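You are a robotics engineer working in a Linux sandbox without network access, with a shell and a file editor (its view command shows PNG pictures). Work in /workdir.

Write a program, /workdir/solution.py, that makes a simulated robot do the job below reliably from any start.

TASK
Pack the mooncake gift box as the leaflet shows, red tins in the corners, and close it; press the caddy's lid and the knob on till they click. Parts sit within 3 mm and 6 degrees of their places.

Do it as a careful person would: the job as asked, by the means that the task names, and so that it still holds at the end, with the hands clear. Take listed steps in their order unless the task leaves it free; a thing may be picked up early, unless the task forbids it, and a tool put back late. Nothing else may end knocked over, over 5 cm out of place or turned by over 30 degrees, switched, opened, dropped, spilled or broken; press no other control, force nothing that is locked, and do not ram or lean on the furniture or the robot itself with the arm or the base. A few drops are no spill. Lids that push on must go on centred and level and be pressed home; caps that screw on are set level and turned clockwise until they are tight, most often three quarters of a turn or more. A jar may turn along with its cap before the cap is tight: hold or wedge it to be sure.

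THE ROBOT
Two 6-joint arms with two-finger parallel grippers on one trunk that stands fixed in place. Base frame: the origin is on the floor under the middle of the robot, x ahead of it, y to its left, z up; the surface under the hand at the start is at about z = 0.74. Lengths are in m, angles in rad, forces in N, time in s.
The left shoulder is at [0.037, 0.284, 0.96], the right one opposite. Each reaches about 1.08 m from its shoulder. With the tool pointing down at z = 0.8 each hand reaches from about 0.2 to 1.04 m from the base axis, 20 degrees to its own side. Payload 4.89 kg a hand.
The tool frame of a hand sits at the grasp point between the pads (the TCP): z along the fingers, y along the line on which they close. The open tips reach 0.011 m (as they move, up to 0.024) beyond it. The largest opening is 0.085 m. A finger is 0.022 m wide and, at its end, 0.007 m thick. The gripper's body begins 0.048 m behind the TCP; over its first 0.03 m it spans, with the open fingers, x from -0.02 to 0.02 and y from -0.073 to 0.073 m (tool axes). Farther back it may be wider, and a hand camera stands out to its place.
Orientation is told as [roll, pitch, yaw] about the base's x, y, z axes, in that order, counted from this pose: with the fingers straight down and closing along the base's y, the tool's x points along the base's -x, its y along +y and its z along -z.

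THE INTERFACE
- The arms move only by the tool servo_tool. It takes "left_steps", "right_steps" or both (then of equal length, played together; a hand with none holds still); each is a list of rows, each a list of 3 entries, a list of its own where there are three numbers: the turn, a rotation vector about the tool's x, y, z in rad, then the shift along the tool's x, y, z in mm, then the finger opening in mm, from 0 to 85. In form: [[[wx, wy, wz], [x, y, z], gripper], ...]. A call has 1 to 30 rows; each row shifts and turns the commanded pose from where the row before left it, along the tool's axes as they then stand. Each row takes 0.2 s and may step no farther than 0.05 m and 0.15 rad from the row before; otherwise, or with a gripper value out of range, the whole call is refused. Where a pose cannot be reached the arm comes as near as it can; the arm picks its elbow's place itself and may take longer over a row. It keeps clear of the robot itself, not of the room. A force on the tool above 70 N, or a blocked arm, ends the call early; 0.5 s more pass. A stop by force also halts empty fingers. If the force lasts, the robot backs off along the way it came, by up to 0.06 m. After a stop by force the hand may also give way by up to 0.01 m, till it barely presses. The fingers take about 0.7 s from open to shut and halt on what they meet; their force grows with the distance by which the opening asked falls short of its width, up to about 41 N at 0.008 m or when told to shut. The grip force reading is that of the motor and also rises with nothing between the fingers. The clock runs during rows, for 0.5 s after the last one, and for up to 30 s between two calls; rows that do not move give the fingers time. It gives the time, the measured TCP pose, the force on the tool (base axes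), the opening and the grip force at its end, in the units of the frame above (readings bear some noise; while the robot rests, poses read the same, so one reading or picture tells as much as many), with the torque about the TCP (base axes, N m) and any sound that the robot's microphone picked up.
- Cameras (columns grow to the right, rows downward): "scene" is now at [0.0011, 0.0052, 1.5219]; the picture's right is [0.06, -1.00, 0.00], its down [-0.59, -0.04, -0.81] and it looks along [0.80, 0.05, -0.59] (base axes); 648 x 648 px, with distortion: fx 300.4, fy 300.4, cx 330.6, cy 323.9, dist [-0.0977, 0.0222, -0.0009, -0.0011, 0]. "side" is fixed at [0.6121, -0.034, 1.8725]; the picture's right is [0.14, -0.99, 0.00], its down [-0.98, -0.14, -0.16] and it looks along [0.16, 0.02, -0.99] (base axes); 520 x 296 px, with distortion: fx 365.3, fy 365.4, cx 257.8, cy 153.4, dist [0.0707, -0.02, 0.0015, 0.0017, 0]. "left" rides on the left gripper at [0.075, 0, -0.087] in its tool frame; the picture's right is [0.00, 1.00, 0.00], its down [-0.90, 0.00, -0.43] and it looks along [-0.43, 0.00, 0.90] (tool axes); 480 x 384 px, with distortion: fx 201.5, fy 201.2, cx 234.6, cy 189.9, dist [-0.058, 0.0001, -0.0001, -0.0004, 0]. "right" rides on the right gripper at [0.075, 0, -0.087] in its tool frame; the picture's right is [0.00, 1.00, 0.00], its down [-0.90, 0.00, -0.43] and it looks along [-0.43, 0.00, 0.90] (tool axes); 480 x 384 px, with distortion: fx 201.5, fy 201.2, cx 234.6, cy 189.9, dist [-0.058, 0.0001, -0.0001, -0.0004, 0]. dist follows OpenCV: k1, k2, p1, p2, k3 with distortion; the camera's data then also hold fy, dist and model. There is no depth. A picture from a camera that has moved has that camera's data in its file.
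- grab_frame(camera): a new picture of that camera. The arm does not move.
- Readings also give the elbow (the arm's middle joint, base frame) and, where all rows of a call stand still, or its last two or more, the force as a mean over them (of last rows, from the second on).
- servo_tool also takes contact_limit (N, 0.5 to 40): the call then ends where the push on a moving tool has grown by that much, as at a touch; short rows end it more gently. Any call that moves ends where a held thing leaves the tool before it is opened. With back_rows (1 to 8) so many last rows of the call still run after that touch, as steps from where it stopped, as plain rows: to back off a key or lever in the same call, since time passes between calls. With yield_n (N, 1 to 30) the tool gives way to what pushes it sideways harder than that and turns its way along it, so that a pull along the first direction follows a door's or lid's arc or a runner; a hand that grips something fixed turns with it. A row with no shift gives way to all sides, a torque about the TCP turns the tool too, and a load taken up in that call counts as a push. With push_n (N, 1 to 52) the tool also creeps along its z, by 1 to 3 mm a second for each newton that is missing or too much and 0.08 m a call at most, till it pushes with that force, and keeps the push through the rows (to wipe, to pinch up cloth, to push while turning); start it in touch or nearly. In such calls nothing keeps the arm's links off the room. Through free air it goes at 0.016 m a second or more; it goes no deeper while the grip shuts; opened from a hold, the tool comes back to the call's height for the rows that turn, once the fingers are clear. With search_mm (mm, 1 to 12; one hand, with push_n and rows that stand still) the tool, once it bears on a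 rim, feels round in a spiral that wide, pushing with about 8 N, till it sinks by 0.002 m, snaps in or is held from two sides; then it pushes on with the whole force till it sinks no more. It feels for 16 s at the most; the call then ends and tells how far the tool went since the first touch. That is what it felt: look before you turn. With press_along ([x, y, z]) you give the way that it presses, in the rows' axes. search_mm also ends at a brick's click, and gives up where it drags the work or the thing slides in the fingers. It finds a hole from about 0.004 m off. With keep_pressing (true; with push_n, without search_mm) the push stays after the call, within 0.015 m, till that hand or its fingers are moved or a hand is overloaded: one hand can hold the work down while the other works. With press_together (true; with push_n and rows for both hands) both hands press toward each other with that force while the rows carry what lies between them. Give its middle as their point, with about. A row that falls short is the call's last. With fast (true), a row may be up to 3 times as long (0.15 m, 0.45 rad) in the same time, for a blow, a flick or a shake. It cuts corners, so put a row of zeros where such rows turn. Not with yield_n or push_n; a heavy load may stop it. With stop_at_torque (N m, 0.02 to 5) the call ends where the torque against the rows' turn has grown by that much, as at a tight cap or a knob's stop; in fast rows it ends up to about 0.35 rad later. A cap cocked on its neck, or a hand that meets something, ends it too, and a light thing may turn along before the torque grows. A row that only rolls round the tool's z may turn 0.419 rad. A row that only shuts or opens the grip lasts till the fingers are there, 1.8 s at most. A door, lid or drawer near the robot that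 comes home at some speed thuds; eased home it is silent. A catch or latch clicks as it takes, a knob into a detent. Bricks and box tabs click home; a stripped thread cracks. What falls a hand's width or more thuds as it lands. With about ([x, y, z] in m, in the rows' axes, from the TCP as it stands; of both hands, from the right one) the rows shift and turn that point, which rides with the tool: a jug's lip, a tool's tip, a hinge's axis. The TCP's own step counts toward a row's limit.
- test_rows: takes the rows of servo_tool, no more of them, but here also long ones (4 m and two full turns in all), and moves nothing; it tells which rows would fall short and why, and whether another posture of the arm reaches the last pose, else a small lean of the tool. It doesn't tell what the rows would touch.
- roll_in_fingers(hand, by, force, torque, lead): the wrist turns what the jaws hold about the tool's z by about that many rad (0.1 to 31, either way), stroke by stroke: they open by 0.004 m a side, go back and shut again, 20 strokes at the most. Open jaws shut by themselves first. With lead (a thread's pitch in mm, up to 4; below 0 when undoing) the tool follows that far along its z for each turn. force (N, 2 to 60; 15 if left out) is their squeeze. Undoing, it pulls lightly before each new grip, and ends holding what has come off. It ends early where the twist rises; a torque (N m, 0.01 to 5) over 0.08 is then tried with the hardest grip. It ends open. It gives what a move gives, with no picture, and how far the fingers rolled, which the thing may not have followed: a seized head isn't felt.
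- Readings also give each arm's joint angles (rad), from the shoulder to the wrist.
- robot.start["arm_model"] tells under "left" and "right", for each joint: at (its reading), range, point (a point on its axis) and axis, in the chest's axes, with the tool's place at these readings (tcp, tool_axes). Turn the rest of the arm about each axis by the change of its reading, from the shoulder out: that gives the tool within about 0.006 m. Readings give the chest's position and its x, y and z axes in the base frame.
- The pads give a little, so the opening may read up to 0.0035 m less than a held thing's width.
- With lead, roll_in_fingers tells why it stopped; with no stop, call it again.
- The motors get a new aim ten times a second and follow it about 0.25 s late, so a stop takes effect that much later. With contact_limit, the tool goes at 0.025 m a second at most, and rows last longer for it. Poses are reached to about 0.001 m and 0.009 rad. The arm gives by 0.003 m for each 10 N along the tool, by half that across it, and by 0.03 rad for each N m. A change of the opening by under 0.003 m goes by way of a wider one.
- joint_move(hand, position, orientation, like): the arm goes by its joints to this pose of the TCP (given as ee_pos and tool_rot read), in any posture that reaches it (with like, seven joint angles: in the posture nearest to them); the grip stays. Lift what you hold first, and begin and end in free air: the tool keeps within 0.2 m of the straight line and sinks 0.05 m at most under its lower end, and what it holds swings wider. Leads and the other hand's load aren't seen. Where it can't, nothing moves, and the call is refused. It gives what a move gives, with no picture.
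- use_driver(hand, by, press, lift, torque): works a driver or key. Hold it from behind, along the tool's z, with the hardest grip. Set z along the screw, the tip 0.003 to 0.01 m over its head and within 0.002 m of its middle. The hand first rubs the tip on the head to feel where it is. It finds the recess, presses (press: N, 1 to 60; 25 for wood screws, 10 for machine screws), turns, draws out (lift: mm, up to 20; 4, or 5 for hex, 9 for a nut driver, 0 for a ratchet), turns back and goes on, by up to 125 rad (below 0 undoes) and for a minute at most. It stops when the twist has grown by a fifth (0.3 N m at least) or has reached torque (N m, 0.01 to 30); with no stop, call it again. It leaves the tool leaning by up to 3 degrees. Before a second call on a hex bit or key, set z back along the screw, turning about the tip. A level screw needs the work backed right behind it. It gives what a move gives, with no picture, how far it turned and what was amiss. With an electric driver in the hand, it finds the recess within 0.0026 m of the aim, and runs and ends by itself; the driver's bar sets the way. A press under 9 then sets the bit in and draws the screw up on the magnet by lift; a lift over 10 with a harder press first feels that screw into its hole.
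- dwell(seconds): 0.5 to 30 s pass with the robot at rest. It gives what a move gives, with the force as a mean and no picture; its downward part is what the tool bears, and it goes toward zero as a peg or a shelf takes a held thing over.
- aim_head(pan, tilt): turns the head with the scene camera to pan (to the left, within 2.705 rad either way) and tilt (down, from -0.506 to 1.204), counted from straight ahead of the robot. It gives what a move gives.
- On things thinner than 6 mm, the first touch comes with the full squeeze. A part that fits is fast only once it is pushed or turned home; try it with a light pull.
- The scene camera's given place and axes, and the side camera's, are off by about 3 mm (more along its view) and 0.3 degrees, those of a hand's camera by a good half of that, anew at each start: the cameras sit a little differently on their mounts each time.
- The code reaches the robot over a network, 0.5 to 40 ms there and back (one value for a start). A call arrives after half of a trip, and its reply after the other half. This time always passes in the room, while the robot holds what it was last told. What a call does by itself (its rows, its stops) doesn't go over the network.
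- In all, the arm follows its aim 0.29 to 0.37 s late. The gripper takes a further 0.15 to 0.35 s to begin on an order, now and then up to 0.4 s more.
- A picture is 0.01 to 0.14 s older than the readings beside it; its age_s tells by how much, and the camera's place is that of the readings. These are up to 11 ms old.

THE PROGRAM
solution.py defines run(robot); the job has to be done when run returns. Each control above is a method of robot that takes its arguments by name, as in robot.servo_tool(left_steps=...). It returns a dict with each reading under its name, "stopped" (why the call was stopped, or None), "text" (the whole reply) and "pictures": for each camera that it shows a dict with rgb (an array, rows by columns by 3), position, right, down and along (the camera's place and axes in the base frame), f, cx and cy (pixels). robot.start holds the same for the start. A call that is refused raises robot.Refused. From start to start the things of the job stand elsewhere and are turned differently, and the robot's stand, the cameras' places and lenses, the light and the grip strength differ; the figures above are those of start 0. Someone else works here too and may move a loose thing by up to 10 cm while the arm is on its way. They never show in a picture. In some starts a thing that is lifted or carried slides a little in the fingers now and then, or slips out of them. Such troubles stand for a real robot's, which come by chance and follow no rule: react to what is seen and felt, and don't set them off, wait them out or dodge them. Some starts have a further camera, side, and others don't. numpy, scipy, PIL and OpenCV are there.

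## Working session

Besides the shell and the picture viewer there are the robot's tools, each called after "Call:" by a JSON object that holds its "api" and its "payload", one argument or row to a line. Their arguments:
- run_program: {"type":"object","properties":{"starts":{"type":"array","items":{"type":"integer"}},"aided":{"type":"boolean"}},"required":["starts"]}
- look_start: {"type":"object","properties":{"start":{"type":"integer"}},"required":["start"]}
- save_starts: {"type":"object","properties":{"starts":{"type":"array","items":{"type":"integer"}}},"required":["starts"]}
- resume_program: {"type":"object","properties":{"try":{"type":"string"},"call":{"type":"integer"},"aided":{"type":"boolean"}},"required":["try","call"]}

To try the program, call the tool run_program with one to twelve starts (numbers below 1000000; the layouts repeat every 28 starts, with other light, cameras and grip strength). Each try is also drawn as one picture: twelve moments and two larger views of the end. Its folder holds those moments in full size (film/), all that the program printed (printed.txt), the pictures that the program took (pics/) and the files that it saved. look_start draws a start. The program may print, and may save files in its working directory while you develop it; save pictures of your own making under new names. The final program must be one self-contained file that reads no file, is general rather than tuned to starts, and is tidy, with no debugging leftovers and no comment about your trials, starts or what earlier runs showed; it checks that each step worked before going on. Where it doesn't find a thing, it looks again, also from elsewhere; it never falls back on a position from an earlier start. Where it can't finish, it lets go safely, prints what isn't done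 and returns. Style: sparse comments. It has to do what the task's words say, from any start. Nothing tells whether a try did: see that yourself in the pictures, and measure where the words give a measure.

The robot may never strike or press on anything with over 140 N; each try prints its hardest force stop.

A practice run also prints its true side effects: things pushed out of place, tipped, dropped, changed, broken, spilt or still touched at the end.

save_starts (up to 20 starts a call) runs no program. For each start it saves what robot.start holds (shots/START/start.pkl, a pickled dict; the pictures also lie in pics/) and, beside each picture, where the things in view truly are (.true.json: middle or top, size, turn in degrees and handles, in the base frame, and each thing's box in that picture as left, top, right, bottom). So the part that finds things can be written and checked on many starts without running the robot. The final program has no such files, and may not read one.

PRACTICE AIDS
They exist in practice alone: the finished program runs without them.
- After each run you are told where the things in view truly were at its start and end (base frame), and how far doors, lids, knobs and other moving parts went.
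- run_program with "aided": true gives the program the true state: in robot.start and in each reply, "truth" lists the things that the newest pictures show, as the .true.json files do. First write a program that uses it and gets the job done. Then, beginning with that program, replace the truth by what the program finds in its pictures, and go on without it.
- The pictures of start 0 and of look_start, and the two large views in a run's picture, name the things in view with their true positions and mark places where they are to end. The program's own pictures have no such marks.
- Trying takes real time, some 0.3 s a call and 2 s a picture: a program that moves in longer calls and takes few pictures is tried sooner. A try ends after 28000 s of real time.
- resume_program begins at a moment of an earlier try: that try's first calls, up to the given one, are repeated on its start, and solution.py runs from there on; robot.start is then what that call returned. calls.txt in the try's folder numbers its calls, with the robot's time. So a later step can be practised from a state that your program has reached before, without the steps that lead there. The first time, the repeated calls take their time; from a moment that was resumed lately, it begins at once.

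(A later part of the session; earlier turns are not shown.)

```bash
cd /workdir && cat src/b_world.py src/b_xfallen.py
```

```text
# ---------------------------------------------------------------- finding things

# The footprint is a rectangle (half) grown by a radius; the patch is a radius and a height that show the colour.
Kind = namedtuple("Kind", "count colour outline half radius height patch")
KINDS = {
    "lid": Kind(1, "red", lid_outline, (LID_HALF, LID_HALF), 0.0, 0.0525, (0.07, LID_TOP)),
    "box": Kind(1, "red", box_outline, (0.1, 0.1), 0.0, 0.038, (None, BOX_RIM)),
    "red": Kind(4, "red", tin_outline("red"), (0, 0), 0.025, 0.044, (0.015, 0.022)),
    "blue": Kind(4, "blue", tin_outline("blue"), (0, 0), 0.025, 0.044, (0.015, 0.022)),
    "card": Kind(4, "gold", card_outline, CARD[:2], 0.0, 0.028, (None, 0.014)),
    "caddy": Kind(1, "gold", caddy_outline, (0, 0), 0.0245, 0.040, (0.013, 0.040)),
    "tea": Kind(0, "green", turned("green", TEA), (0, 0), 0.025, 0.044, (0.015, 0.022)),
    "cap": Kind(1, "green", turned("green", CAP), (0, 0), 0.025, 0.012, (0.017, 0.006)),
    "rack": Kind(0, None, None, (0.045, 0.075), 0.0, 0.008, None),
    "knob": Kind(1, "gold", turned("brass", KNOB), (0, 0), 0.011, 0.021, (0.006, 0.014)),
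}
SYMMETRY = {"lid": np.pi / 2, "box": np.pi / 2, "card": np.pi}
GRID = 0.003


def foot_of(kind):
    return TABLE + (RACK_FLOOR if kind == "card" else 0.0)


def outside(kind, local):
    """Signed distance of points from a kind's footprint."""
    over = np.abs(local[..., :2]) - KINDS[kind].half
    return np.linalg.norm(np.maximum(over, 0), axis=-1) + np.minimum(over.max(-1), 0) - KINDS[kind].radius


def pattern(kind, yaw, widened=0.0):
    """What a kind looks like from above: positive on its colour, negative beside it."""
    size = int((np.hypot(*KINDS[kind].half) + KINDS[kind].radius + 0.02) / GRID)
    cells = np.moveaxis(np.mgrid[-size:size + 1, -size:size + 1], 0, -1) * GRID
    d = outside(kind, np.maximum(abs(cells @ turn(yaw * Z)[:2, :2]) - [0, widened], 0))
    if kind == "box":
        plus, minus = abs(d + 0.006) < 0.004, (abs(d + 0.02) < 0.005) | (abs(d - 0.012) < 0.003)
    else:
        plus, minus = d < (-0.006 if kind == "caddy" else 0.002), abs(d - 0.012) < 0.005
    return (plus / plus.sum() - minus / minus.sum()).astype(np.float32)


def seeds(view, kind, taken):
    """Poses on the table at which the picture looks most like this kind."""
    spec = KINDS[kind]
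    foot = foot_of(kind)
    xs = np.arange(0.5, 1.22, GRID)
    ys = view.eye.p[1] + np.arange(-0.45, 0.45, GRID)
    cells = np.stack(np.meshgrid(xs, ys, [foot + spec.patch[1]], indexing="ij"), -1)[:, :, 0]
    if kind in ("box", "card"):
        image = np.clip(view.rgb @ np.float32([8, -16, 8]) if kind == "box" else 2 * view.maps["gold"], 0, 1)
    else:
        image = view.masks[spec.colour]
    ground = sample(cv2.GaussianBlur((image * (view.free > taken)).astype(np.float32), (0, 0), 0.8), view.project(cells))
    yaws = np.arange(0, SYMMETRY.get(kind, 0.01), 0.05 if kind == "card" else 0.09)
    scores = np.array([cv2.filter2D(ground, -1, pattern(kind, yaw), borderType=cv2.BORDER_CONSTANT) for yaw in yaws])
    best = scores.max(0)
    peaks = np.argwhere((best == cv2.dilate(best, np.ones((11, 11)))) & (best > 0.12))
    peaks = sorted(peaks.tolist(), key=lambda ij: -best[tuple(ij)])[:spec.count + 5]
    return [Pose.flat([xs[i], ys[j], foot], yaws[scores[:, i, j].argmax()]) for i, j in peaks]


def patch(kind):
    radius, z = KINDS[kind].patch
    if kind == "box":
        return square(0.088, z, np.linspace(-0.07, 0.07, 12))[0]
    if kind == "card":
        return np.outer(np.linspace(-0.084, 0.084, 30), X) + z * Z
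    return circle(radius, z)[0]


def shows(view, kind, pose):
    """Share of a kind's patch that has the right colour at this pose."""
    share = view.share(KINDS[kind].colour, pose.at(patch(kind)))
    return 1 - share if kind == "box" else share


def slid_to_ends(view, pose):
    """Slides a divider along itself to where its colour ends on both sides."""
    slides = np.arange(-0.03, 0.0301, 0.002)
    places = np.outer([1, -1], CARD[0] + np.array([-0.007, -0.003, 0.003, 0.007]))
    heights = np.where(pose.local(view.eye.p)[0] * np.array([1, -1]) < CARD[0], 0.026, 0.004)
    points = pose.at((slides[:, None, None] + places)[..., None] * X + heights[:, None, None] * Z)
    gold = sample(view.maps["gold"], view.project(points)) @ [1, 1, -1, -1] * view.sees(points).all(-1)
    return pose @ Pose.flat(slides[np.argmax(gold.sum(1) - abs(slides))] * X)


def locate(view, kind, guess, in_sight=0.45):
    """Fits a standing thing near the guess; None unless the picture bears it out."""
    ways = SLIDE_TURN if kind in SYMMETRY else SLIDE
    if kind == "card":
        guess = slid_to_ends(view, fit([view], card_outline, guess, ways, (5, 3)).pose)
    found = fit([view], KINDS[kind].outline, guess, ways)
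    if found.support > 0.6 and found.seen > in_sight and shows(view, kind, found.pose) > 0.55:
        return found


def notches(view, pose):
    """How much darker a divider's top edge is where slots would open."""
    places = np.outer([1, -1], PITCH / 2 + np.array([-0.011, -0.008, -0.0008, 0.0008, 0.008, 0.011]))
    points = pose.at(places[..., None] * X + CARD[2] * Z)
    light = sample(view.rgb[..., 0], view.project(points))[view.sees(points).all(1)]
    return [1 - row[2:4].mean() / row[[0, 1, 4, 5]].mean() for row in light]


def corners(kind, pose, base=0.0):
    spec = KINDS[kind]
    ring = circle(1.0, 0.0, 12)[0]
    ring = spec.radius * ring + np.sign(ring) * [*spec.half, 0]
    return pose.at(np.vstack([ring + base * Z, ring + spec.height * Z]))


def sits(view, kind, seat):
    """Where a packed part is seen to sit; None unless it is in its place."""
    if kind == "card":
        edge = seat.at(np.outer(np.linspace(-0.08, 0.08, 40), X) + CARD[2] * Z)
        return seat if view.share("gold", edge) > 0.8 else None
    outline, height = (KINDS["cap"].outline, CAP_SEAT) if kind == "tea" else (dot_outline(kind), 0.0)
    found = fit([view], outline, seat.shifted(height * Z), SLIDE, (5, 3, 2))
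    pose = found.pose.shifted(-height * Z)
    top = pose.at(circle(0.019, KINDS[kind].height)[0])
    if found.support > 0.65 and found.seen > 0.6 and apart(pose.p, seat.p) < 0.006 and view.share(KINDS[kind].colour, top) > 0.3:
        return pose


class Thing:
    def __init__(self, kind, pose):
        self.kind, self.pose = kind, pose
        self.top = corners(kind, pose)[:, 2].max()

    @property
    def stands(self):
        """Whether it stands upright on the table, or in the rack."""
        return self.pose.lean < 0.01 and abs(self.pose.p[2] - foot_of(self.kind)) < 0.001

    def distance(self, points):
        return outside(self.kind, self.pose.local(points))

    def gap(self, points):
        """Least distance of the points that are low enough to touch it."""
        points = points[points[:, 2] < self.top + 0.0015]
        distances = self.distance(points)
        if self.kind == "box":
            distances = np.where(points[:, 2] < TABLE + 0.005, distances, abs(distances + 0.1 - WALL) - 0.0032)
        return distances.min(initial=1.0)


class Table:
    """The things that stand loose on the table."""

    def __init__(self):
        self.things = []
        self.counts = {kind: spec.count for kind, spec in KINDS.items()}

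    def all(self, *kinds):
        return [thing for thing in self.things if thing.kind in kinds]

    def add(self, thing):
        self.things.append(thing)
        self.counts[thing.kind] += 1

    def remove(self, thing):
        self.things.remove(thing)
        self.counts[thing.kind] -= 1

    def missing(self):
        return [kind for kind, count in self.counts.items() if len(self.all(kind)) < count]

    def covered(self, view, but=None):
        covers = [view.cover(corners(t.kind, t.pose)) for t in self.things if t is not but and t.kind != "rack"]
        return np.max(covers + [0 * view.free], axis=0)

    def recognise(self, views):
        """Fills in the missing things with the candidates that the views agree on best."""
        for kind in self.missing():
            found = []
            for view in views:
                for guess in seeds(view, kind, self.covered(view)):
                    if shows(view, kind, guess) > 0.3 and all(apart(guess.p, pose.p) > 0.006 for pose in found):
                        found += [sighting.pose for sighting in [locate(view, kind, guess)] if sighting]
            scores = []
            for pose in found:
                sightings = [(view, locate(view, kind, pose)) for view in views if view.sees(pose.p)]
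                scores.append(sum((s.support - 0.5) * s.seen / (1 + (apart(s.pose.p, pose.p) / 0.005) ** 2)
                                  for view, s in sightings if s))
            room = 0.02 if kind == "card" else 0.7 * (KINDS[kind].radius + min(KINDS[kind].half))
            for pose in (found[k] for k in np.argsort(scores)[::-1]):
                if kind in self.missing() and all(t.distance(pose.p) > room for t in self.things if t.kind != "rack"):
                    self.things.append(Thing(kind, pose))

    def update(self, view, wanted, packed):
        """Measures the things nearby anew, and forgets those that are not where they were."""
        view = view.without([corners(thing.kind, thing.pose, BOX_RIM - BOX_FLOOR) for thing in packed if thing.kind != "card"])
        for thing in list(self.things):
            if thing.kind == "rack" or not thing.stands or (apart(view.eye.p, thing.pose.p) > 0.25 and thing is not wanted):
                continue
            found = locate(view, thing.kind, thing.pose, 0.25 if thing is wanted else 0.45)
            if found and (found.support > 0.75 or thing is wanted):
                thing.pose = found.pose
            elif thing is wanted or (not found and self.gone(view, thing)):
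                self.things.remove(thing)
        self.recognise([view])

    def gone(self, view, thing):
        points = thing.pose.at(patch(thing.kind))
        glare = apart(view.eye.p, thing.pose.p) < 0.4 * (view.eye.p[2] - thing.top)
        if glare or not view.sees(points).all() or sample(self.covered(view, thing), view.project(points)[None]).any():
            return False
        return shows(view, thing.kind, thing.pose) < 0.15


# ---------------------------------------------------------------- parts that have fallen

def middle_of(kind, pose):
    return pose.at(KINDS[kind].height / 2 * Z)


def lying(kind, middle, yaw, lean):
    """A part's pose with its middle here; a divider leans sideways, other parts toward the yaw."""
    axes = turn(yaw * Z) @ turn(lean * (X if kind == "card" else Y))
    return Pose(middle - KINDS[kind].height / 2 * axes[:, 2], axes)


def flipped(kind, pose):
    return pose @ Pose(KINDS[kind].height * Z, turn(np.pi * Y))


def come_to_rest(kind, pose):
    """The pose, set upright and on the table or in the rack where it very nearly is."""
    upright = flipped(kind, pose) if kind == "card" and pose.lean > np.pi / 2 else pose
    if upright.lean > (0.25 if kind == "knob" else 0.1):
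        return pose
    foot = middle_of(kind, upright) - KINDS[kind].height / 2 * Z
    if abs(foot[2] - foot_of(kind)) < 0.003:
        return Pose.flat([*foot[:2], foot_of(kind)], upright.yaw)
    return Pose.flat(foot, pose.yaw) if KINDS[kind].radius else pose


def strays(views, kind, known, near, span):
    """Spots, as (middle, yaw), that the views show in a kind's colour and that no known thing explains."""
    spec = KINDS[kind]
    steps, levels = np.arange(-span, span, GRID), TABLE + np.arange(0.003, 0.085, 0.01)
    xs, ys = near[0] + steps[abs(near[0] + steps - 0.86) < 0.33], near[1] + steps
    cells = np.stack(np.meshgrid(levels, xs, ys, indexing="ij"), -1)[..., [1, 2, 0]]
    coloured, seen = 0.0, 0.5
    for view in views:
        alike = [corners(t.kind, t.pose) for t in known if KINDS[t.kind].colour == spec.colour and t.kind != "box"]
        free, uv = view.without(alike).free.astype(np.float32), view.project(cells)
        coloured, seen = coloured + sample(free * view.masks[spec.colour], uv), seen + sample(free, uv)
    yaws = np.arange(0, SYMMETRY.get(kind, 0.01), 0.08)
    filters = [pattern(kind, yaw, CARD[2] / 2 if kind == "card" else 0.0) for yaw in yaws]
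    scores = np.array([[cv2.filter2D(level, -1, mask, borderType=cv2.BORDER_CONSTANT) for level in coloured / seen]
                       for mask in filters])
    best = scores.max((0, 1))
    peaks = np.argwhere((best == cv2.dilate(best, np.ones((9, 9)))) & (best > 0.12)).tolist()
    spots = []
    for i, j in sorted(peaks, key=lambda ij: -best[tuple(ij)])[:3]:
        yaw, level = np.unravel_index(scores[..., i, j].argmax(), scores.shape[:2])
        spots.append((cells[level, i, j], yaws[yaw]))
    return spots


def marks(views, kind, pose):
    """How clearly the marks show that tell a part's top from its foot: a tin's band and dot, a divider's slots."""
    values = []
    for view in views:
        if kind == "card":
            points = np.array([[x * PITCH / 2, 0, z] for x in (-1, 1) for z in (0.018, 0.021, 0.024, 0.027)])
        else:
            eye, (band, _, out) = pose.local(view.eye.p), circle(*TIN_BAND)
            facing = np.sum((eye - band) * out, 1) > 0.25 * np.linalg.norm(eye)
            points = np.vstack([band[facing], circle(0.003, TIN_DOT[1], 10 * int(eye[2] > 0.1))[0]])
        points = pose.at(points)[view.sees(pose.at(points))]
        if len(points):
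            values += list(sample(view.maps[KINDS[kind].colour], view.project(points)[None])[0])
    return -np.mean(values) if values else -np.inf


def find_fallen(views, kind, known, near):
    """Pose of a part that may lie anyhow near a point, with its marks on top; None if the views don't show it."""
    outline, found = KINDS[kind].outline, []
    for middle, yaw in strays(views, kind, known, near, 0.24):
        if kind == "card":
            starts = [(yaw, lean) for lean in (-0.8, 0.0, 0.8, np.pi / 2)]
        elif kind == "lid":
            starts = [(yaw, 0.0)]
        else:
            starts = [(0.0, 0.0), (0.0, np.pi)] + [(k * np.pi / 4, np.pi / 2) for k in range(8)] + [
                (k * np.pi / 2, 0.7) for k in range(4)]
        for start in starts:
            pose, support, seen = fit(views, outline, lying(kind, middle, *start), ANY_WAY, (10, 10, 7, 7, 4, 2.5, 2))
            own = all(np.linalg.norm(middle_of(kind, pose) - middle_of(kind, t.pose)) > 0.012 for t in known if t.kind == kind)
            if own and corners(kind, pose)[:, 2].min() > TABLE - 0.008 and np.mean([shows(v, kind, pose) for v in views]) > 0.4:
                found.append((support * min(seen + 0.3, 1), pose))
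    score, pose = max(found, key=lambda pair: pair[0], default=(0, None))
    if score < 0.5:
        return None
    if kind in ("card", "red", "blue"):
        pose = max(pose, flipped(kind, pose), key=lambda pose: marks(views, kind, pose))
    return pose
```

```bash
cd /workdir && cat src/c_arm.py src/d_plan.py
```

```text
# ---------------------------------------------------------------- arms

WIDE, REACH = 0.085, 0.805
STEP, ANGLE_STEP = 0.001, np.radians(0.5)


class Arm:
    def __init__(self, robot, hand):
        self.robot, self.hand = robot, hand
        self.side = 1 if hand == "left" else -1
        self.base = np.array(robot.start["chest position"]) + [0.06, 0.42 * self.side, 0.0]
        self.reply = robot.start
        self.opening = min(WIDE, self.width)
        self.grey = self.lens = None
        self.parked = False

    @property
    def pose(self):
        roll, pitch, yaw = self.reply[self.hand + "_tool_rot"]
        return Pose.tool(self.reply[self.hand + "_ee_pos"], yaw, -pitch, roll)

    @property
    def width(self):
        return self.reply[self.hand + "_width"]

    @property
    def force(self):
        return np.array(self.reply[self.hand + "_wrist_force"])

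    @property
    def torque(self):
        return np.array(self.reply[self.hand + "_ft_torque"])

    @property
    def clicked(self):
        return any(word in line for line in self.reply["text"].splitlines() if line.startswith("heard")
                   for word in ("snap", "click"))

    def bearing(self, point):
        return float(np.arctan2(*(point - self.base)[1::-1]))

    def forearm_end(self, pose):
        """Where the forearm ends for this pose, counted from the shoulder."""
        wrist = pose.p - 0.242 * pose.R[:, 2] - self.base
        azimuth = np.arctan2(wrist[1], wrist[0]) + self.side * np.arcsin(0.134 / max(np.hypot(*wrist[:2]), 0.134))
        across = np.cross(Z, heading(azimuth))
        link = np.cross(pose.R[:, 2], across)
        return wrist - 0.1 * link / np.linalg.norm(link) + self.side * 0.134 * across

    def stretch(self, pose):
        return float(np.linalg.norm(self.forearm_end(pose)))

    def strain(self, pose):
        """How awkward a pose is for the arm; infinite where it can't be taken."""
        end, twist = self.forearm_end(pose), abs(wrap(pose.angles[0] - self.bearing(pose.p)))
        stretch = np.linalg.norm(end)
        if twist > 2.7 or stretch > REACH or self.base[2] + end[2] < TABLE + 0.115:
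            return np.inf
        return 0.06 * twist + 8 * max(stretch - REACH + 0.012, 0)

    def drawn_in(self, pose):
        while self.stretch(pose) > REACH:
            pose = pose.shifted(-0.005 * heading(self.bearing(pose.p)))
        return pose

    def rows(self, goals, stride=0.04, swing=0.13, start=None):
        here, rows = start or self.pose, []
        for goal in goals:
            first, last = here.angles, goal.angles
            for angles, pose in ((first, here), (last, goal)):
                angles[0] = self.bearing(pose.p) + wrap(angles[0] - self.bearing(pose.p))
            count = int(max(np.linalg.norm(goal.p - here.p) / stride, np.linalg.norm(last - first) / swing)) + 1
            for p, angles in zip(np.linspace(here.p, goal.p, count + 1)[1:], np.linspace(first, last, count + 1)[1:]):
                there = Pose.tool(p, *angles)
                rows.append([rotvec(here.R.T @ there.R).tolist(), (1000 * here.local(p)).tolist(), 1000 * self.opening])
                here = there
        return rows

    def still(self, count):
        return [[[0.0] * 3, [0.0] * 3, 1000 * self.opening]] * count

    def play(self, rows, **options):
        """Plays the rows; returns why they were stopped, or None."""
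        for first in range(0, len(rows), 30):
            self.reply = self.robot.servo_tool(**{self.hand + "_steps": rows[first:first + 30]}, **options)
            if self.reply["stopped"]:
                break
        return self.reply["stopped"]

    def go(self, *goals, stride=0.04, rest=2):
        return self.play(self.rows(goals, stride) + self.still(rest))

    def settle(self, goal):
        """Steps the aim, which moves in whole millimetres and half degrees, to the nearest it gets to the goal."""
        for _ in range(3):
            here = self.pose
            shift = np.round((goal.p - here.p) / STEP) * STEP
            spin = np.round(rotvec(goal.R @ here.R.T) / ANGLE_STEP) * ANGLE_STEP
            if not shift.any() and not spin.any():
                break
            self.go(here.moved(np.r_[shift, spin]), rest=3)

    def feel(self, by, limit, stride=0.003):
        """Moves by this much; returns whether a push of this size stopped it."""
        return bool(self.play(self.rows([self.pose.shifted(by)], stride), contact_limit=limit))

    def grip(self, opening):
        self.opening = float(np.clip(opening, 0.0, WIDE))
        self.play(self.still(1))
        return self.width

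    def snap(self):
        picture = self.robot.grab_frame(camera=self.hand)["pictures"][self.hand]
        if self.lens is None:
            self.grey, self.lens = grey_of(picture), self.pose.inverse() @ eye_of(picture)
        return View(picture, self.pose, self.lens, self.width, self.grey)


# ---------------------------------------------------------------- choosing grasps

# Per kind: width in the fingers, height of the fingertips over the part's foot, room to open beside it.
Hold = namedtuple("Hold", "width height room")
HOLDS = {
    "box": Hold(0.0065, 0.022, 0.010),
    "card": Hold(0.002, 0.0125, 0.009),
    "red": Hold(0.0496, 0.020, 0.007),
    "blue": Hold(0.0496, 0.020, 0.007),
    "caddy": Hold(0.048, 0.016, 0.007),
    "tea": Hold(0.0494, 0.0335, 0.007),
    "cap": Hold(0.0494, 0.002, 0.007),
    "knob": Hold(0.022, 0.008, 0.008),
    "lid": Hold(0.022, LID_TOP + 0.008, 0.008),
}
CARRY = TABLE + 0.074
TILTS = np.arange(0, 0.61, 0.1)
MEETING = np.array([0.72, 0.0, TABLE + 0.14])

# A grip's pose is the tool's, in the part's frame; a plan's turns are those of that frame at the source and the target.
Grip = namedtuple("Grip", "cost pose width room")
Plan = namedtuple("Plan", "cost arm grip first_turn last_turn")


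def grips(kind, tilts=TILTS):
    """Grips from above on an upright part; the tilt gains reach."""
    width, height, room = HOLDS[kind]
    tip = tip_length(width)
    yaws = {"lid": np.arange(6) * np.pi / 12, "box": (0.0, np.pi)}.get(kind, (0.0,))
    for tilt, yaw in itertools.product(tilts, yaws):
        tool = Pose.tool([0, 0, 0], yaw, tilt)
        pad, lowest = tool.at([0.008 * np.sin(tilt), 0, tip - 0.003]), tool.at([0.011, 0, tip])
        yield Grip(tilt, tool.shifted([-pad[0], WALL * (kind == "box") - pad[1], height - lowest[2]]), width, room)


def slanted_grips(kind):
    """Grips on a round part from any side, across it or on its ends."""
    width, height = HOLDS[kind].width, KINDS[kind].height
    levels = {"cap": [0.006, 0.009], "knob": [0.014], "tea": [0.022, 0.036]}.get(kind, [0.022, 0.034, 0.010])
    for (k, level), tilt, room in itertools.product(enumerate(levels), np.arange(-12, 12) * np.pi / 12, (0.006, 0.003)):
        tool = Pose.tool([0, 0, 0], 0.0, tilt)
        yield Grip(0.2 * k + 0.3 * (room < 0.005), tool.shifted(level * Z - tool.at((tip_length(width) - 0.004) * Z)), width, room)
    for short in (-0.004, 0.01) if height > 0.03 else ():
        tool = Pose.tool([0, 0, 0], roll=np.pi / 2)
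        yield Grip(0.8, tool.shifted(height / 2 * Z - tool.at((tip_length(height) + short) * Z)), height, 0.002)


def edge_grips(pose):
    """Grips across a divider that lies flat, near its ends."""
    down = -Y * np.sign(pose.R[2, 1])
    for along, across, room in itertools.product((0.062, -0.062, 0.075, -0.075), (Z, -Z), (0.005, 0.003)):
        at = along * X + CARD[2] / 2 * Z - (tip_length(CARD[2]) - 0.002) * down
        yield Grip(abs(along) + 0.3 * (room < 0.005), Pose(at, np.c_[np.cross(across, down), across, down]), CARD[2], room)


def spun(pose, angle):
    return pose @ Pose.flat([0, 0, 0], angle)


def raised(kind, pose, level=CARRY):
    """A part's pose, lifted till its lowest point is at this level."""
    return pose.shifted((level - corners(kind, pose)[:, 2].min()) * Z)


def hand_points(opening):
    """Points on the fingers, the gripper's body, the camera and the wrist, in the tool's frame."""
    tip, half = tip_length(opening), opening / 2
    sections = [(0.011, half, tip), (0.011, half + 0.007, tip), (0.011, half + 0.009, tip - 0.017),
                (0.011, half + 0.014, tip - 0.034), (0.019, half + 0.027, tip - 0.042), (0.02, 0.073, -0.048)]
    hand = [(a * x, b * y, z) for x, y, z in sections for a in (-1, 0, 1) for b in (-1, 1)]
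    hand += itertools.product((-0.02, 0.02), (-0.025, 0, 0.025), (-0.048,))
    hand += itertools.product((0.055, 0.095), (-0.025, 0, 0.025), (-0.07, -0.1))
    return np.vstack([hand] + [circle(0.045, z, 8)[0] for z in (-0.09, -0.12, -0.15)])


def resting_on(tool, opening, level):
    """The tool's pose, shifted so that the hand's lowest point is at this level."""
    return tool.shifted((level - tool.at(hand_points(opening))[:, 2].min()) * Z)


def tool_at(kind, site, grip):
    """The tool's pose for a part at a site; the fingers don't fit into the cells, so they stay over the box's rim."""
    tool = site @ grip.pose
    if kind in ("red", "blue") and site.lean < 0.01 and abs(site.p[2] - TABLE - BOX_FLOOR) < 0.003:
        return max(tool, resting_on(tool, grip.width, TABLE + BOX_RIM + 0.003), key=lambda pose: pose.p[2])
    return tool


def clearance(tool, opening, things):
    points = tool.at(hand_points(opening))
    if points[:, 2].min() < TABLE - 0.003 * (tool.R[2, 2] < -0.98):
        return -1.0
    return min((thing.gap(points) for thing in things if apart(thing.pose.p, tool.p) < 0.32), default=1.0)


def effort(arm, tool, opening, things):
    """What it costs to take a pose among these things; infinite where it can't be taken."""
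    if tool.R[2, 2] > -0.45:
        return np.inf
    strain = max(arm.strain(tool), arm.strain(tool.shifted(max(CARRY + 0.04 - tool.p[2], 0) * Z)))
    gap = clearance(tool, opening, things) if strain < np.inf else 0.0
    return strain + 40 * max(0.01 - gap, 0) + 0.5 * (1 + tool.R[2, 2] + abs(tool.R[2, 1])) if gap > 0.001 else np.inf


def best_turn(arm, kind, site, grip, room, things):
    """The cheapest of the part's equal turns at a site, as (cost, turn)."""
    return min((effort(arm, tool_at(kind, spun(site, angle), grip), grip.width + 2 * room, things), angle)
               for angle in np.arange(0, 2 * np.pi - 0.01, SYMMETRY.get(kind, np.pi / 12)))


def plan_move(arms, kind, source, target, things, choices=None):
    """The cheapest way for one of the arms to carry a part from source to target past the things, or None."""
    best = Plan(np.inf, None, None, 0.0, 0.0)
    for grip, arm in itertools.product(choices or grips(kind), arms):
        if grip.cost < best.cost:
            last, last_turn = best_turn(arm, kind, target, grip, min(grip.room, 0.0035), things)
            if grip.cost + last < best.cost:
                first, first_turn = best_turn(arm, kind, source, grip, grip.room, things)
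                if grip.cost + last + first < best.cost:
                    best = Plan(grip.cost + last + first, arm, grip, first_turn, last_turn)
    return best if best.arm else None


def free_spots(kind, near, things, margin=0.025):
    """Places on the table, well apart, with room for a part and the fingers; the nearest come first."""
    spots = np.array(list(itertools.product(np.arange(0.66, 0.98, 0.02), np.arange(-0.48, 0.52, 0.02), [TABLE])))
    size = KINDS[kind].radius + np.hypot(*KINDS[kind].half)
    chosen = []
    for spot in sorted(spots[np.min([thing.distance(spots) for thing in things], axis=0) > size + margin],
                       key=lambda spot: apart(spot, near)):
        if all(apart(spot, other) > 0.07 for other in chosen):
            chosen.append(spot)
    return [Pose.flat(spot) for spot in chosen]


def lying_spots(kind, spots):
    middles = [spot.p + KINDS[kind].radius * Z for spot in spots if KINDS[kind].radius]
    return [lying(kind, middle, yaw, np.pi / 2) for middle in middles for yaw in (np.pi / 2, -np.pi / 2, np.pi)]


def plan_relocation(arms, thing, spots, things):
    """A way to stand a part on one of the spots, or else to lay it there on its side, as (plan, site), or None."""
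    kind = thing.kind
    for choices in (grips(kind), slanted_grips(kind) if KINDS[kind].radius else []):
        choices = [grip for grip in choices
                   if any(best_turn(arm, kind, thing.pose, grip, grip.room, things)[0] < np.inf for arm in arms)]
        for site in spots + lying_spots(kind, spots) * (thing.pose.lean > 0.9) if choices else []:
            plan = plan_move(arms, kind, thing.pose, site, things, choices)
            if plan:
                return plan, site


def plan_handover(arms, card, seat, things):
    """Plans for one hand to take up a flat divider and for the other to take it over, and the pose where they meet."""
    options = []
    for (giver, taker), yaw in itertools.product((arms, arms[::-1]), (0.0, np.pi)):
        meeting = Pose(MEETING, turn(-taker.side * np.pi / 4 * X) @ turn(yaw * Z))
        taking = plan_move([taker], "card", meeting, seat, things)
        for grip in edge_grips(card) if taking else []:
            cost = grip.cost + sum(effort(giver, site @ grip.pose, grip.width + 2 * grip.room, things) for site in (card, meeting))
            if cost < np.inf:
                options.append((cost + taking.cost, Plan(cost, giver, grip, 0.0, 0.0), taking, meeting))
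    return min(options, key=lambda option: option[0])[1:] if options else None


def within_reach(arms, kind, seat):
    choices = grips(kind, (0.0, 0.2) if kind == "card" else (0.4,))
    return any(best_turn(arm, kind, seat, grip, 0.0, [])[0] < 0.15 for grip in choices for arm in arms)


def plan_box_shift(arms, box, places, things):
    """The least shift and turn that brings the box's places within reach, as (pose, things in the way), or None."""
    steps = np.arange(-0.1, 0.101, 0.01)
    moves = sorted(itertools.product(steps[steps < 0.005], steps, (0.0, 0.2, -0.2, 0.4, -0.4)),
                   key=lambda move: np.hypot(*move[:2]) + 0.05 * abs(move[2]))
    places = sorted(places, key=lambda place: -box.at(place.seat.p)[0])
    best = (np.inf, None)
    for x, y, yaw in moves:
        cost = np.hypot(x, y) + 0.05 * abs(yaw)
        if cost >= best[0]:
            break
        path = [Thing("box", Pose.flat(box.p + [part * x, part * y, 0], box.yaw + part * yaw)) for part in (0.35, 0.7, 1)]
        blocking = [t for t in things if min(step.distance(rim_of(t)).min() for step in path) < 0.004]
        cost += sum(np.inf if t.kind in ("card", "rack", "lid") else 0.02 for t in blocking)
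        if cost < best[0] and all(within_reach(arms, place.kind, path[-1].pose @ place.seat) for place in places):
            best = (cost, (path[-1].pose, blocking))
    return best[1]


def rim_of(thing):
    ring = corners(thing.kind, thing.pose)[:12]
    return np.linspace(ring, np.roll(ring, 1, axis=0), 6).reshape(-1, 3)
```

```bash
cd /workdir && sed -n 1,330p src/e_job.py
```

```text
# ---------------------------------------------------------------- the job

# Views as (x, y, tilt) over the table, and as (yaw, height, tilt) over a point.
SURVEY = {"left": [(0.76, 0.12, 0.0), (0.76, 0.42, 0.0), (0.92, 0.42, 0.15), (0.88, 0.12, 0.15)],
          "right": [(0.78, -0.42, 0.0), (0.78, -0.15, 0.0), (0.92, -0.15, 0.25), (0.95, -0.42, 0.25)]}
LENS_VIEWS = [(0.0, 0.21, 0.0), (-2.4, 0.14, 0.0), (-1.2, 0.12, 0.1), (0.0, 0.14, 0.5), (1.2, 0.12, 0.1), (2.4, 0.14, 0.0)]
SEARCH_VIEWS = [(0.0, 0.22, 0.1), (-2.4, 0.16, 0.1), (-1.2, 0.16, 0.3), (0.0, 0.16, 0.4), (1.2, 0.16, 0.3), (2.4, 0.16, 0.1)]
# Pitch of a divider, and its low corner's shift from the wall and height, as it goes in.
ROCKING = [(0.07, 0.001, 0.034), (0.07, 0.001, 0.024), (0.07, -0.002, 0.024), (0.0, -0.002, 0.022), (0.0, -0.001, 0.022)]
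NAMES = {"box": "box", "lid": "box lid", "card": "divider", "red": "red tin", "blue": "blue tin", "caddy": "caddy",
         "cap": "caddy's lid", "tea": "closed caddy", "knob": "knob"}

Place = namedtuple("Place", "name kind seat")


def places(kind, *cells):
    return [Place(f"{NAMES[kind]} {k + 1}" if len(cells) > 1 else NAMES[kind], kind,
                  Pose.flat([a * PITCH, b * PITCH, BOX_FLOOR], np.pi / 2 * (abs(a) == 0.5))) for k, (a, b) in enumerate(cells)]


SLOTS = places("card", (0, -0.5), (0, 0.5), (0.5, 0), (-0.5, 0))
CELLS = places("red", (1, 1), (1, -1), (-1, 1), (-1, -1)) + places("blue", (1, 0), (0, 1), (0, -1), (-1, 0))
CENTRE = places("tea", (0, 0))
PLACES = SLOTS + CELLS + CENTRE


class Setback(Exception):
    """A step did not go as planned."""


class Load:
    """A part in the fingers: held is its pose in the tool's frame, source the place it came from."""

    def __init__(self, kind, arm, grip, source):
        self.kind, self.arm, self.planned, self.source = kind, arm, grip, source
        self.held = arm.pose.inverse() @ source
        self.held.p[1] = grip.pose.inverse().p[1]

    @property
    def pose(self):
        return self.arm.pose @ self.held

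    @property
    def grip(self):
        return self.planned._replace(pose=self.held.inverse())

    def tool_for(self, pose):
        return pose @ self.held.inverse()


def fills(arm, grip):
    return -min(0.004, grip.width / 2) < arm.width - grip.width < 0.004


def hover(tool):
    """The pose from which the fingers come down on a grip."""
    up = Z - tool.R[2, 1] * tool.R[:, 1]
    return tool.shifted((CARRY - TABLE) * up / up[2])


class Worker:
    """Moves the arms, keeps track of the things and handles single parts."""

    def __init__(self, robot):
        self.arms = [Arm(robot, "left"), Arm(robot, "right")]
        self.table = Table()
        self.done = set()
        self.load = self.lost_at = None
        self.box_yaw = 0.0

    # ---- moving

    def holds(self, arm):
        return self.load is not None and self.load.arm is arm

    def lose(self, kind, near):
        self.table.counts[kind] += 1
        self.lost_at = near

    def check_hold(self):
        load = self.load
        if load and not fills(load.arm, load.planned):
            self.load = None
            self.lose(load.kind, load.pose.p)
            raise Setback(f"the {NAMES[load.kind]} slipped out of the fingers")

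    def move(self, arm, *goals, **pace):
        stopped = arm.go(*goals, **pace)
        self.check_hold()
        if stopped:
            raise Setback("the arm was stopped on its way")

    def rise(self, arm):
        points = corners(self.load.kind, self.load.pose) if self.holds(arm) else arm.pose.at(hand_points(arm.opening))
        lift = CARRY + 0.035 * (self.lost_at is not None) - points[:, 2].min()
        if lift > 0.008:
            self.move(arm, arm.pose.shifted(lift * Z), stride=0.02, rest=0)

    def park(self, arm):
        if not arm.parked:
            self.rise(arm)
            above = arm.drawn_in(arm.pose.shifted(max(0.93 - arm.pose.p[2], 0) * Z))
            self.move(arm, above, Pose.tool([0.5, 0.5 * arm.side, 1.0]), rest=0)
            arm.parked = True

    def travel(self, arm, goal):
        self.park(self.arms[arm is self.arms[0]])
        self.rise(arm)
        arm.parked = False
        self.move(arm, arm.drawn_in(goal), rest=3)

    # ---- looking

    def one(self, kind):
        if not self.table.all(kind):
            raise Setback(f"lost sight of the {NAMES[kind]}")
        thing = self.table.all(kind)[0]
        if kind == "box":
            self.box_yaw += wrap(thing.pose.yaw - self.box_yaw, np.pi / 2)
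            thing.pose = Pose.flat(thing.pose.p, self.box_yaw)
        return thing

    def contents(self):
        packed = [place for place in PLACES if place.name in self.done and self.table.all("box")]
        return [Thing(place.kind, self.one("box").pose @ place.seat) for place in packed]

    def others(self, *but):
        return [thing for thing in self.table.things if thing not in but] + self.contents()

    def view_from(self, arm, goal):
        self.travel(arm, goal)
        view = arm.snap()
        if not self.holds(arm):
            return view
        self.measure_load(view)
        return view.without([corners(self.load.kind, self.load.pose)])

    def look(self, arm, goal, wanted=None):
        view = self.view_from(arm, goal)
        self.table.update(view, wanted, self.contents())
        return view

    def measure_load(self, view):
        load = self.load
        outline = KINDS[load.kind].outline
        ways = {"card": SLIDE_TURN, "lid": ANY_WAY, "knob": ANY_WAY[2:3]}.get(load.kind, SHIFT)
        found = fit([view], outline, load.pose, ways)
        if ways is SHIFT and (found.support < 0.85 or np.linalg.norm(found.pose.p - load.pose.p) > 0.002):
            found = fit([view], outline, load.pose, np.vstack([SHIFT, np.r_[0, 0, 0, view.tool.R[:, 1]]]), (12, 7, 4, 2.5, 2))
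        if found.support > 0.6 and load.pose.lean < 0.3:
            load.held = view.tool.inverse() @ found.pose
        return found

    def views_from(self, arm, goals):
        arm.opening = arm.opening if self.holds(arm) else WIDE
        return [self.view_from(arm, goal) for goal in goals]

    def views_round(self, arm, point, stations):
        return self.views_from(arm, [Pose.tool([*point[:2], TABLE + height], arm.bearing(point) + yaw, tilt)
                                     for yaw, height, tilt in stations])

    def survey(self, yaw):
        views = [view for arm in self.arms for view in
                 self.views_from(arm, [Pose.tool([x, y, 0.99], yaw, tilt) for x, y, tilt in SURVEY[arm.hand]])]
        self.table.recognise(views)
        return views

    def search(self, kind, near):
        """Looks from all sides for a part that may have fallen near a point."""
        for _ in range(2):
            arm = min(self.arms, key=lambda arm: apart(arm.base, near))
            pose = find_fallen(self.views_round(arm, near, SEARCH_VIEWS), kind, self.others(), near)
            if pose is None:
                return
            near, last = middle_of(kind, pose), near
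            if apart(near, last) < 0.07:
                break
        self.table.things.append(Thing(kind, come_to_rest(kind, pose)))

    def find_missing(self):
        if self.lost_at is not None:
            for kind in set(self.table.missing()) - {"box"}:
                self.search(kind, self.lost_at)
        for yaw in (0.0, 0.7, -0.7):
            views = self.survey(yaw) if self.table.missing() else []
            for kind in set(self.table.missing()) - {"box"} if yaw or self.lost_at is not None else ():
                for near, _ in strays(views, kind, self.others(), (0.86, 0.0), 0.62)[:2]:
                    if kind in self.table.missing():
                        self.search(kind, near)
        self.lost_at = None
        if self.table.missing():
            raise Setback("can't find the " + ", ".join(NAMES[kind] for kind in self.table.missing()))

    def calibrate(self, arm):
        """Finds how the camera sits on the hand from views of the box."""
        box = self.one("box")
        views = self.views_round(arm, box.pose.p, LENS_VIEWS)
        found = fit(views, box_outline, box.pose, SLIDE_TURN, (10, 7, 4, 3, 2, 2), free_mount=True)
        if min(fit([view], box_outline, found.pose, 0 * SLIDE, (2,)).support for view in views) < 0.6:
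            self.table.things.remove(box)
            raise Setback("the box has moved")
        arm.lens, box.pose = views[0].tool.inverse() @ views[0].eye, found.pose

    # ---- handling parts

    def grasp(self, kind, site, plan):
        """Comes down on a part with open fingers and shuts them."""
        arm, grip = plan.arm, plan.grip
        goal = tool_at(kind, site, grip)
        arm.opening = grip.width + 2 * grip.room
        self.move(arm, hover(goal))
        by_edges = kind == "card" and grip.width > HOLDS["card"].width
        arm.feel(goal.p - arm.pose.p + 0.003 * by_edges * goal.R[:, 2], 4, stride=0.005)
        if arm.pose.p[2] - goal.p[2] < 0.005:
            arm.settle(Pose(np.r_[goal.p[:2], arm.pose.p[2]], goal.R) if by_edges else goal)
            arm.grip(grip.width - 0.008)
            if fills(arm, grip):
                return Load(kind, arm, grip, site)
            arm.grip(grip.width + 2 * grip.room)
        self.move(arm, hover(goal))
        raise Setback(f"the fingers missed the {NAMES[kind]}")

    def take(self, thing, plan):
        """Looks where a thing stands now and grasps it."""
        arm, grip, expected = plan.arm, plan.grip, thing.pose
        arm.opening = grip.width + 2 * grip.room
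        self.look(arm, hover(tool_at(thing.kind, spun(expected, plan.first_turn), grip)), thing)
        if thing not in self.table.things or apart(thing.pose.p, expected.p) > 0.015:
            raise Setback(f"the {NAMES[thing.kind]} has moved")
        site = spun(thing.pose, plan.first_turn)
        if clearance(tool_at(thing.kind, site, grip), arm.opening, self.others(thing)) < 0:
            raise Setback(f"no room for the fingers at the {NAMES[thing.kind]}")
        try:
            return self.grasp(thing.kind, site, plan)
        except Setback:
            if not thing.stands:
                self.table.remove(thing)
                self.lose(thing.kind, thing.pose.p)
            raise

    def pick(self, thing, plan):
        self.load = self.take(thing, plan)
        self.table.remove(thing)
        above = hover(plan.arm.pose)
        self.move(plan.arm, above, stride=0.02, rest=0)
        self.look(plan.arm, above)

    def lower(self, seat, entry, limit, beyond=0.004):
        """Lowers the load from this height over its seat till it touches; returns the height that is left."""
        load = self.load
        arm, goal = load.arm, load.tool_for(seat)
        self.move(arm, goal.shifted(max(load.pose.p[2] - seat.p[2], entry) * Z), goal.shifted(entry * Z))
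        arm.settle(goal.shifted(entry * Z))
        self.check_hold()
        arm.feel(-(entry + beyond) * Z, limit)
        self.check_hold()
        return arm.pose.p[2] - goal.p[2]

    def release(self, load):
        load.arm.grip(load.planned.width + (0.016 if load.planned.width < 0.01 else 0.007))
        self.load = None
        self.rise(load.arm)

    def put_down(self, sites):
        """Sets the load down on the first of the sites that its arm can reach."""
        load, things = self.load, self.others()
        turns = ((site, *best_turn(load.arm, load.kind, site, load.grip, 0.0035, things)) for site in sites)
        site = next((spun(site, angle) for site, cost, angle in turns if cost < np.inf), load.source)
        self.travel(load.arm, hover(load.tool_for(site)))
        left = self.lower(site, 0.05, 4, beyond=0.008)
        self.release(load)
        if Thing(load.kind, site).stands and left < 0.004:
            self.table.add(Thing(load.kind, site))
        else:
            self.lose(load.kind, site.p)

    def put_back(self):
        load = self.load
        spots = free_spots(load.kind, load.source.p, self.others())[:8] if load.kind != "card" else []
        self.put_down([load.source] * Thing(load.kind, load.source).stands + spots + lying_spots(load.kind, spots))

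    def relocate(self, thing, near, keep_free=()):
        """Stands a part on a free spot; one that is upside down is first laid on its side."""
        things = self.others(thing)
        spots = free_spots(thing.kind, near, self.others() + list(keep_free))[:6]
        found = plan_relocation(self.arms, thing, spots, things)
        if found is None:
            raise Setback(f"can't get hold of the {NAMES[thing.kind]}")
        self.pick(thing, found[0])
        self.put_down([found[1]])

    def shift_box(self):
        """Draws the box by its wall to where the arms reach all its empty places."""
        box = self.one("box")
        found = plan_box_shift(self.arms, box.pose, [place for place in PLACES if place.name not in self.done] + CENTRE,
                               [thing for thing in self.table.things if thing is not box])
        if found is None:
            raise Setback("the box is out of reach")
        target, blocking = found
        for thing in blocking:
            self.relocate(thing, thing.pose.p, [Thing("box", target)])
        plan = plan_move(self.arms, "box", box.pose, box.pose, self.others(box))
        if plan is None:
            raise Setback("can't get hold of the box")
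        load = self.take(box, plan)
        plan.arm.play(plan.arm.rows([load.tool_for(spun(target, plan.first_turn))], 0.004, 0.03), contact_limit=15)
        box.pose = spun(Pose.flat([*load.pose.p[:2], TABLE], load.pose.yaw), -plan.first_turn)
        self.release(load)

    def plan(self, thing, base, seat):
        return plan_move(self.arms, thing.kind, thing.pose, base.pose @ seat, self.others(thing))

    def bring(self, thing, base_kind, seat):
        """Picks a part up for a seat on its base; where no arm reaches both, one of them is moved first."""
        base = self.one(base_kind)
        if self.plan(thing, base, seat) is None and not within_reach(self.arms, thing.kind, base.pose @ seat):
            self.shift_box() if base_kind == "box" else self.relocate(base, MEETING)
            base = self.one(base_kind)
        plan = self.plan(thing, base, seat)
        if plan is None:
            if thing.kind != "card":
                self.relocate(thing, base.pose.p - 0.15 * X)
            raise Setback(f"no arm reached both the {NAMES[thing.kind]} and its place")
        self.pick(thing, plan)

    def seat_for_load(self, base, seat):
        load = self.load
        cost, angle = best_turn(load.arm, load.kind, base.pose @ seat, load.grip, 0.0035, self.others())
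```

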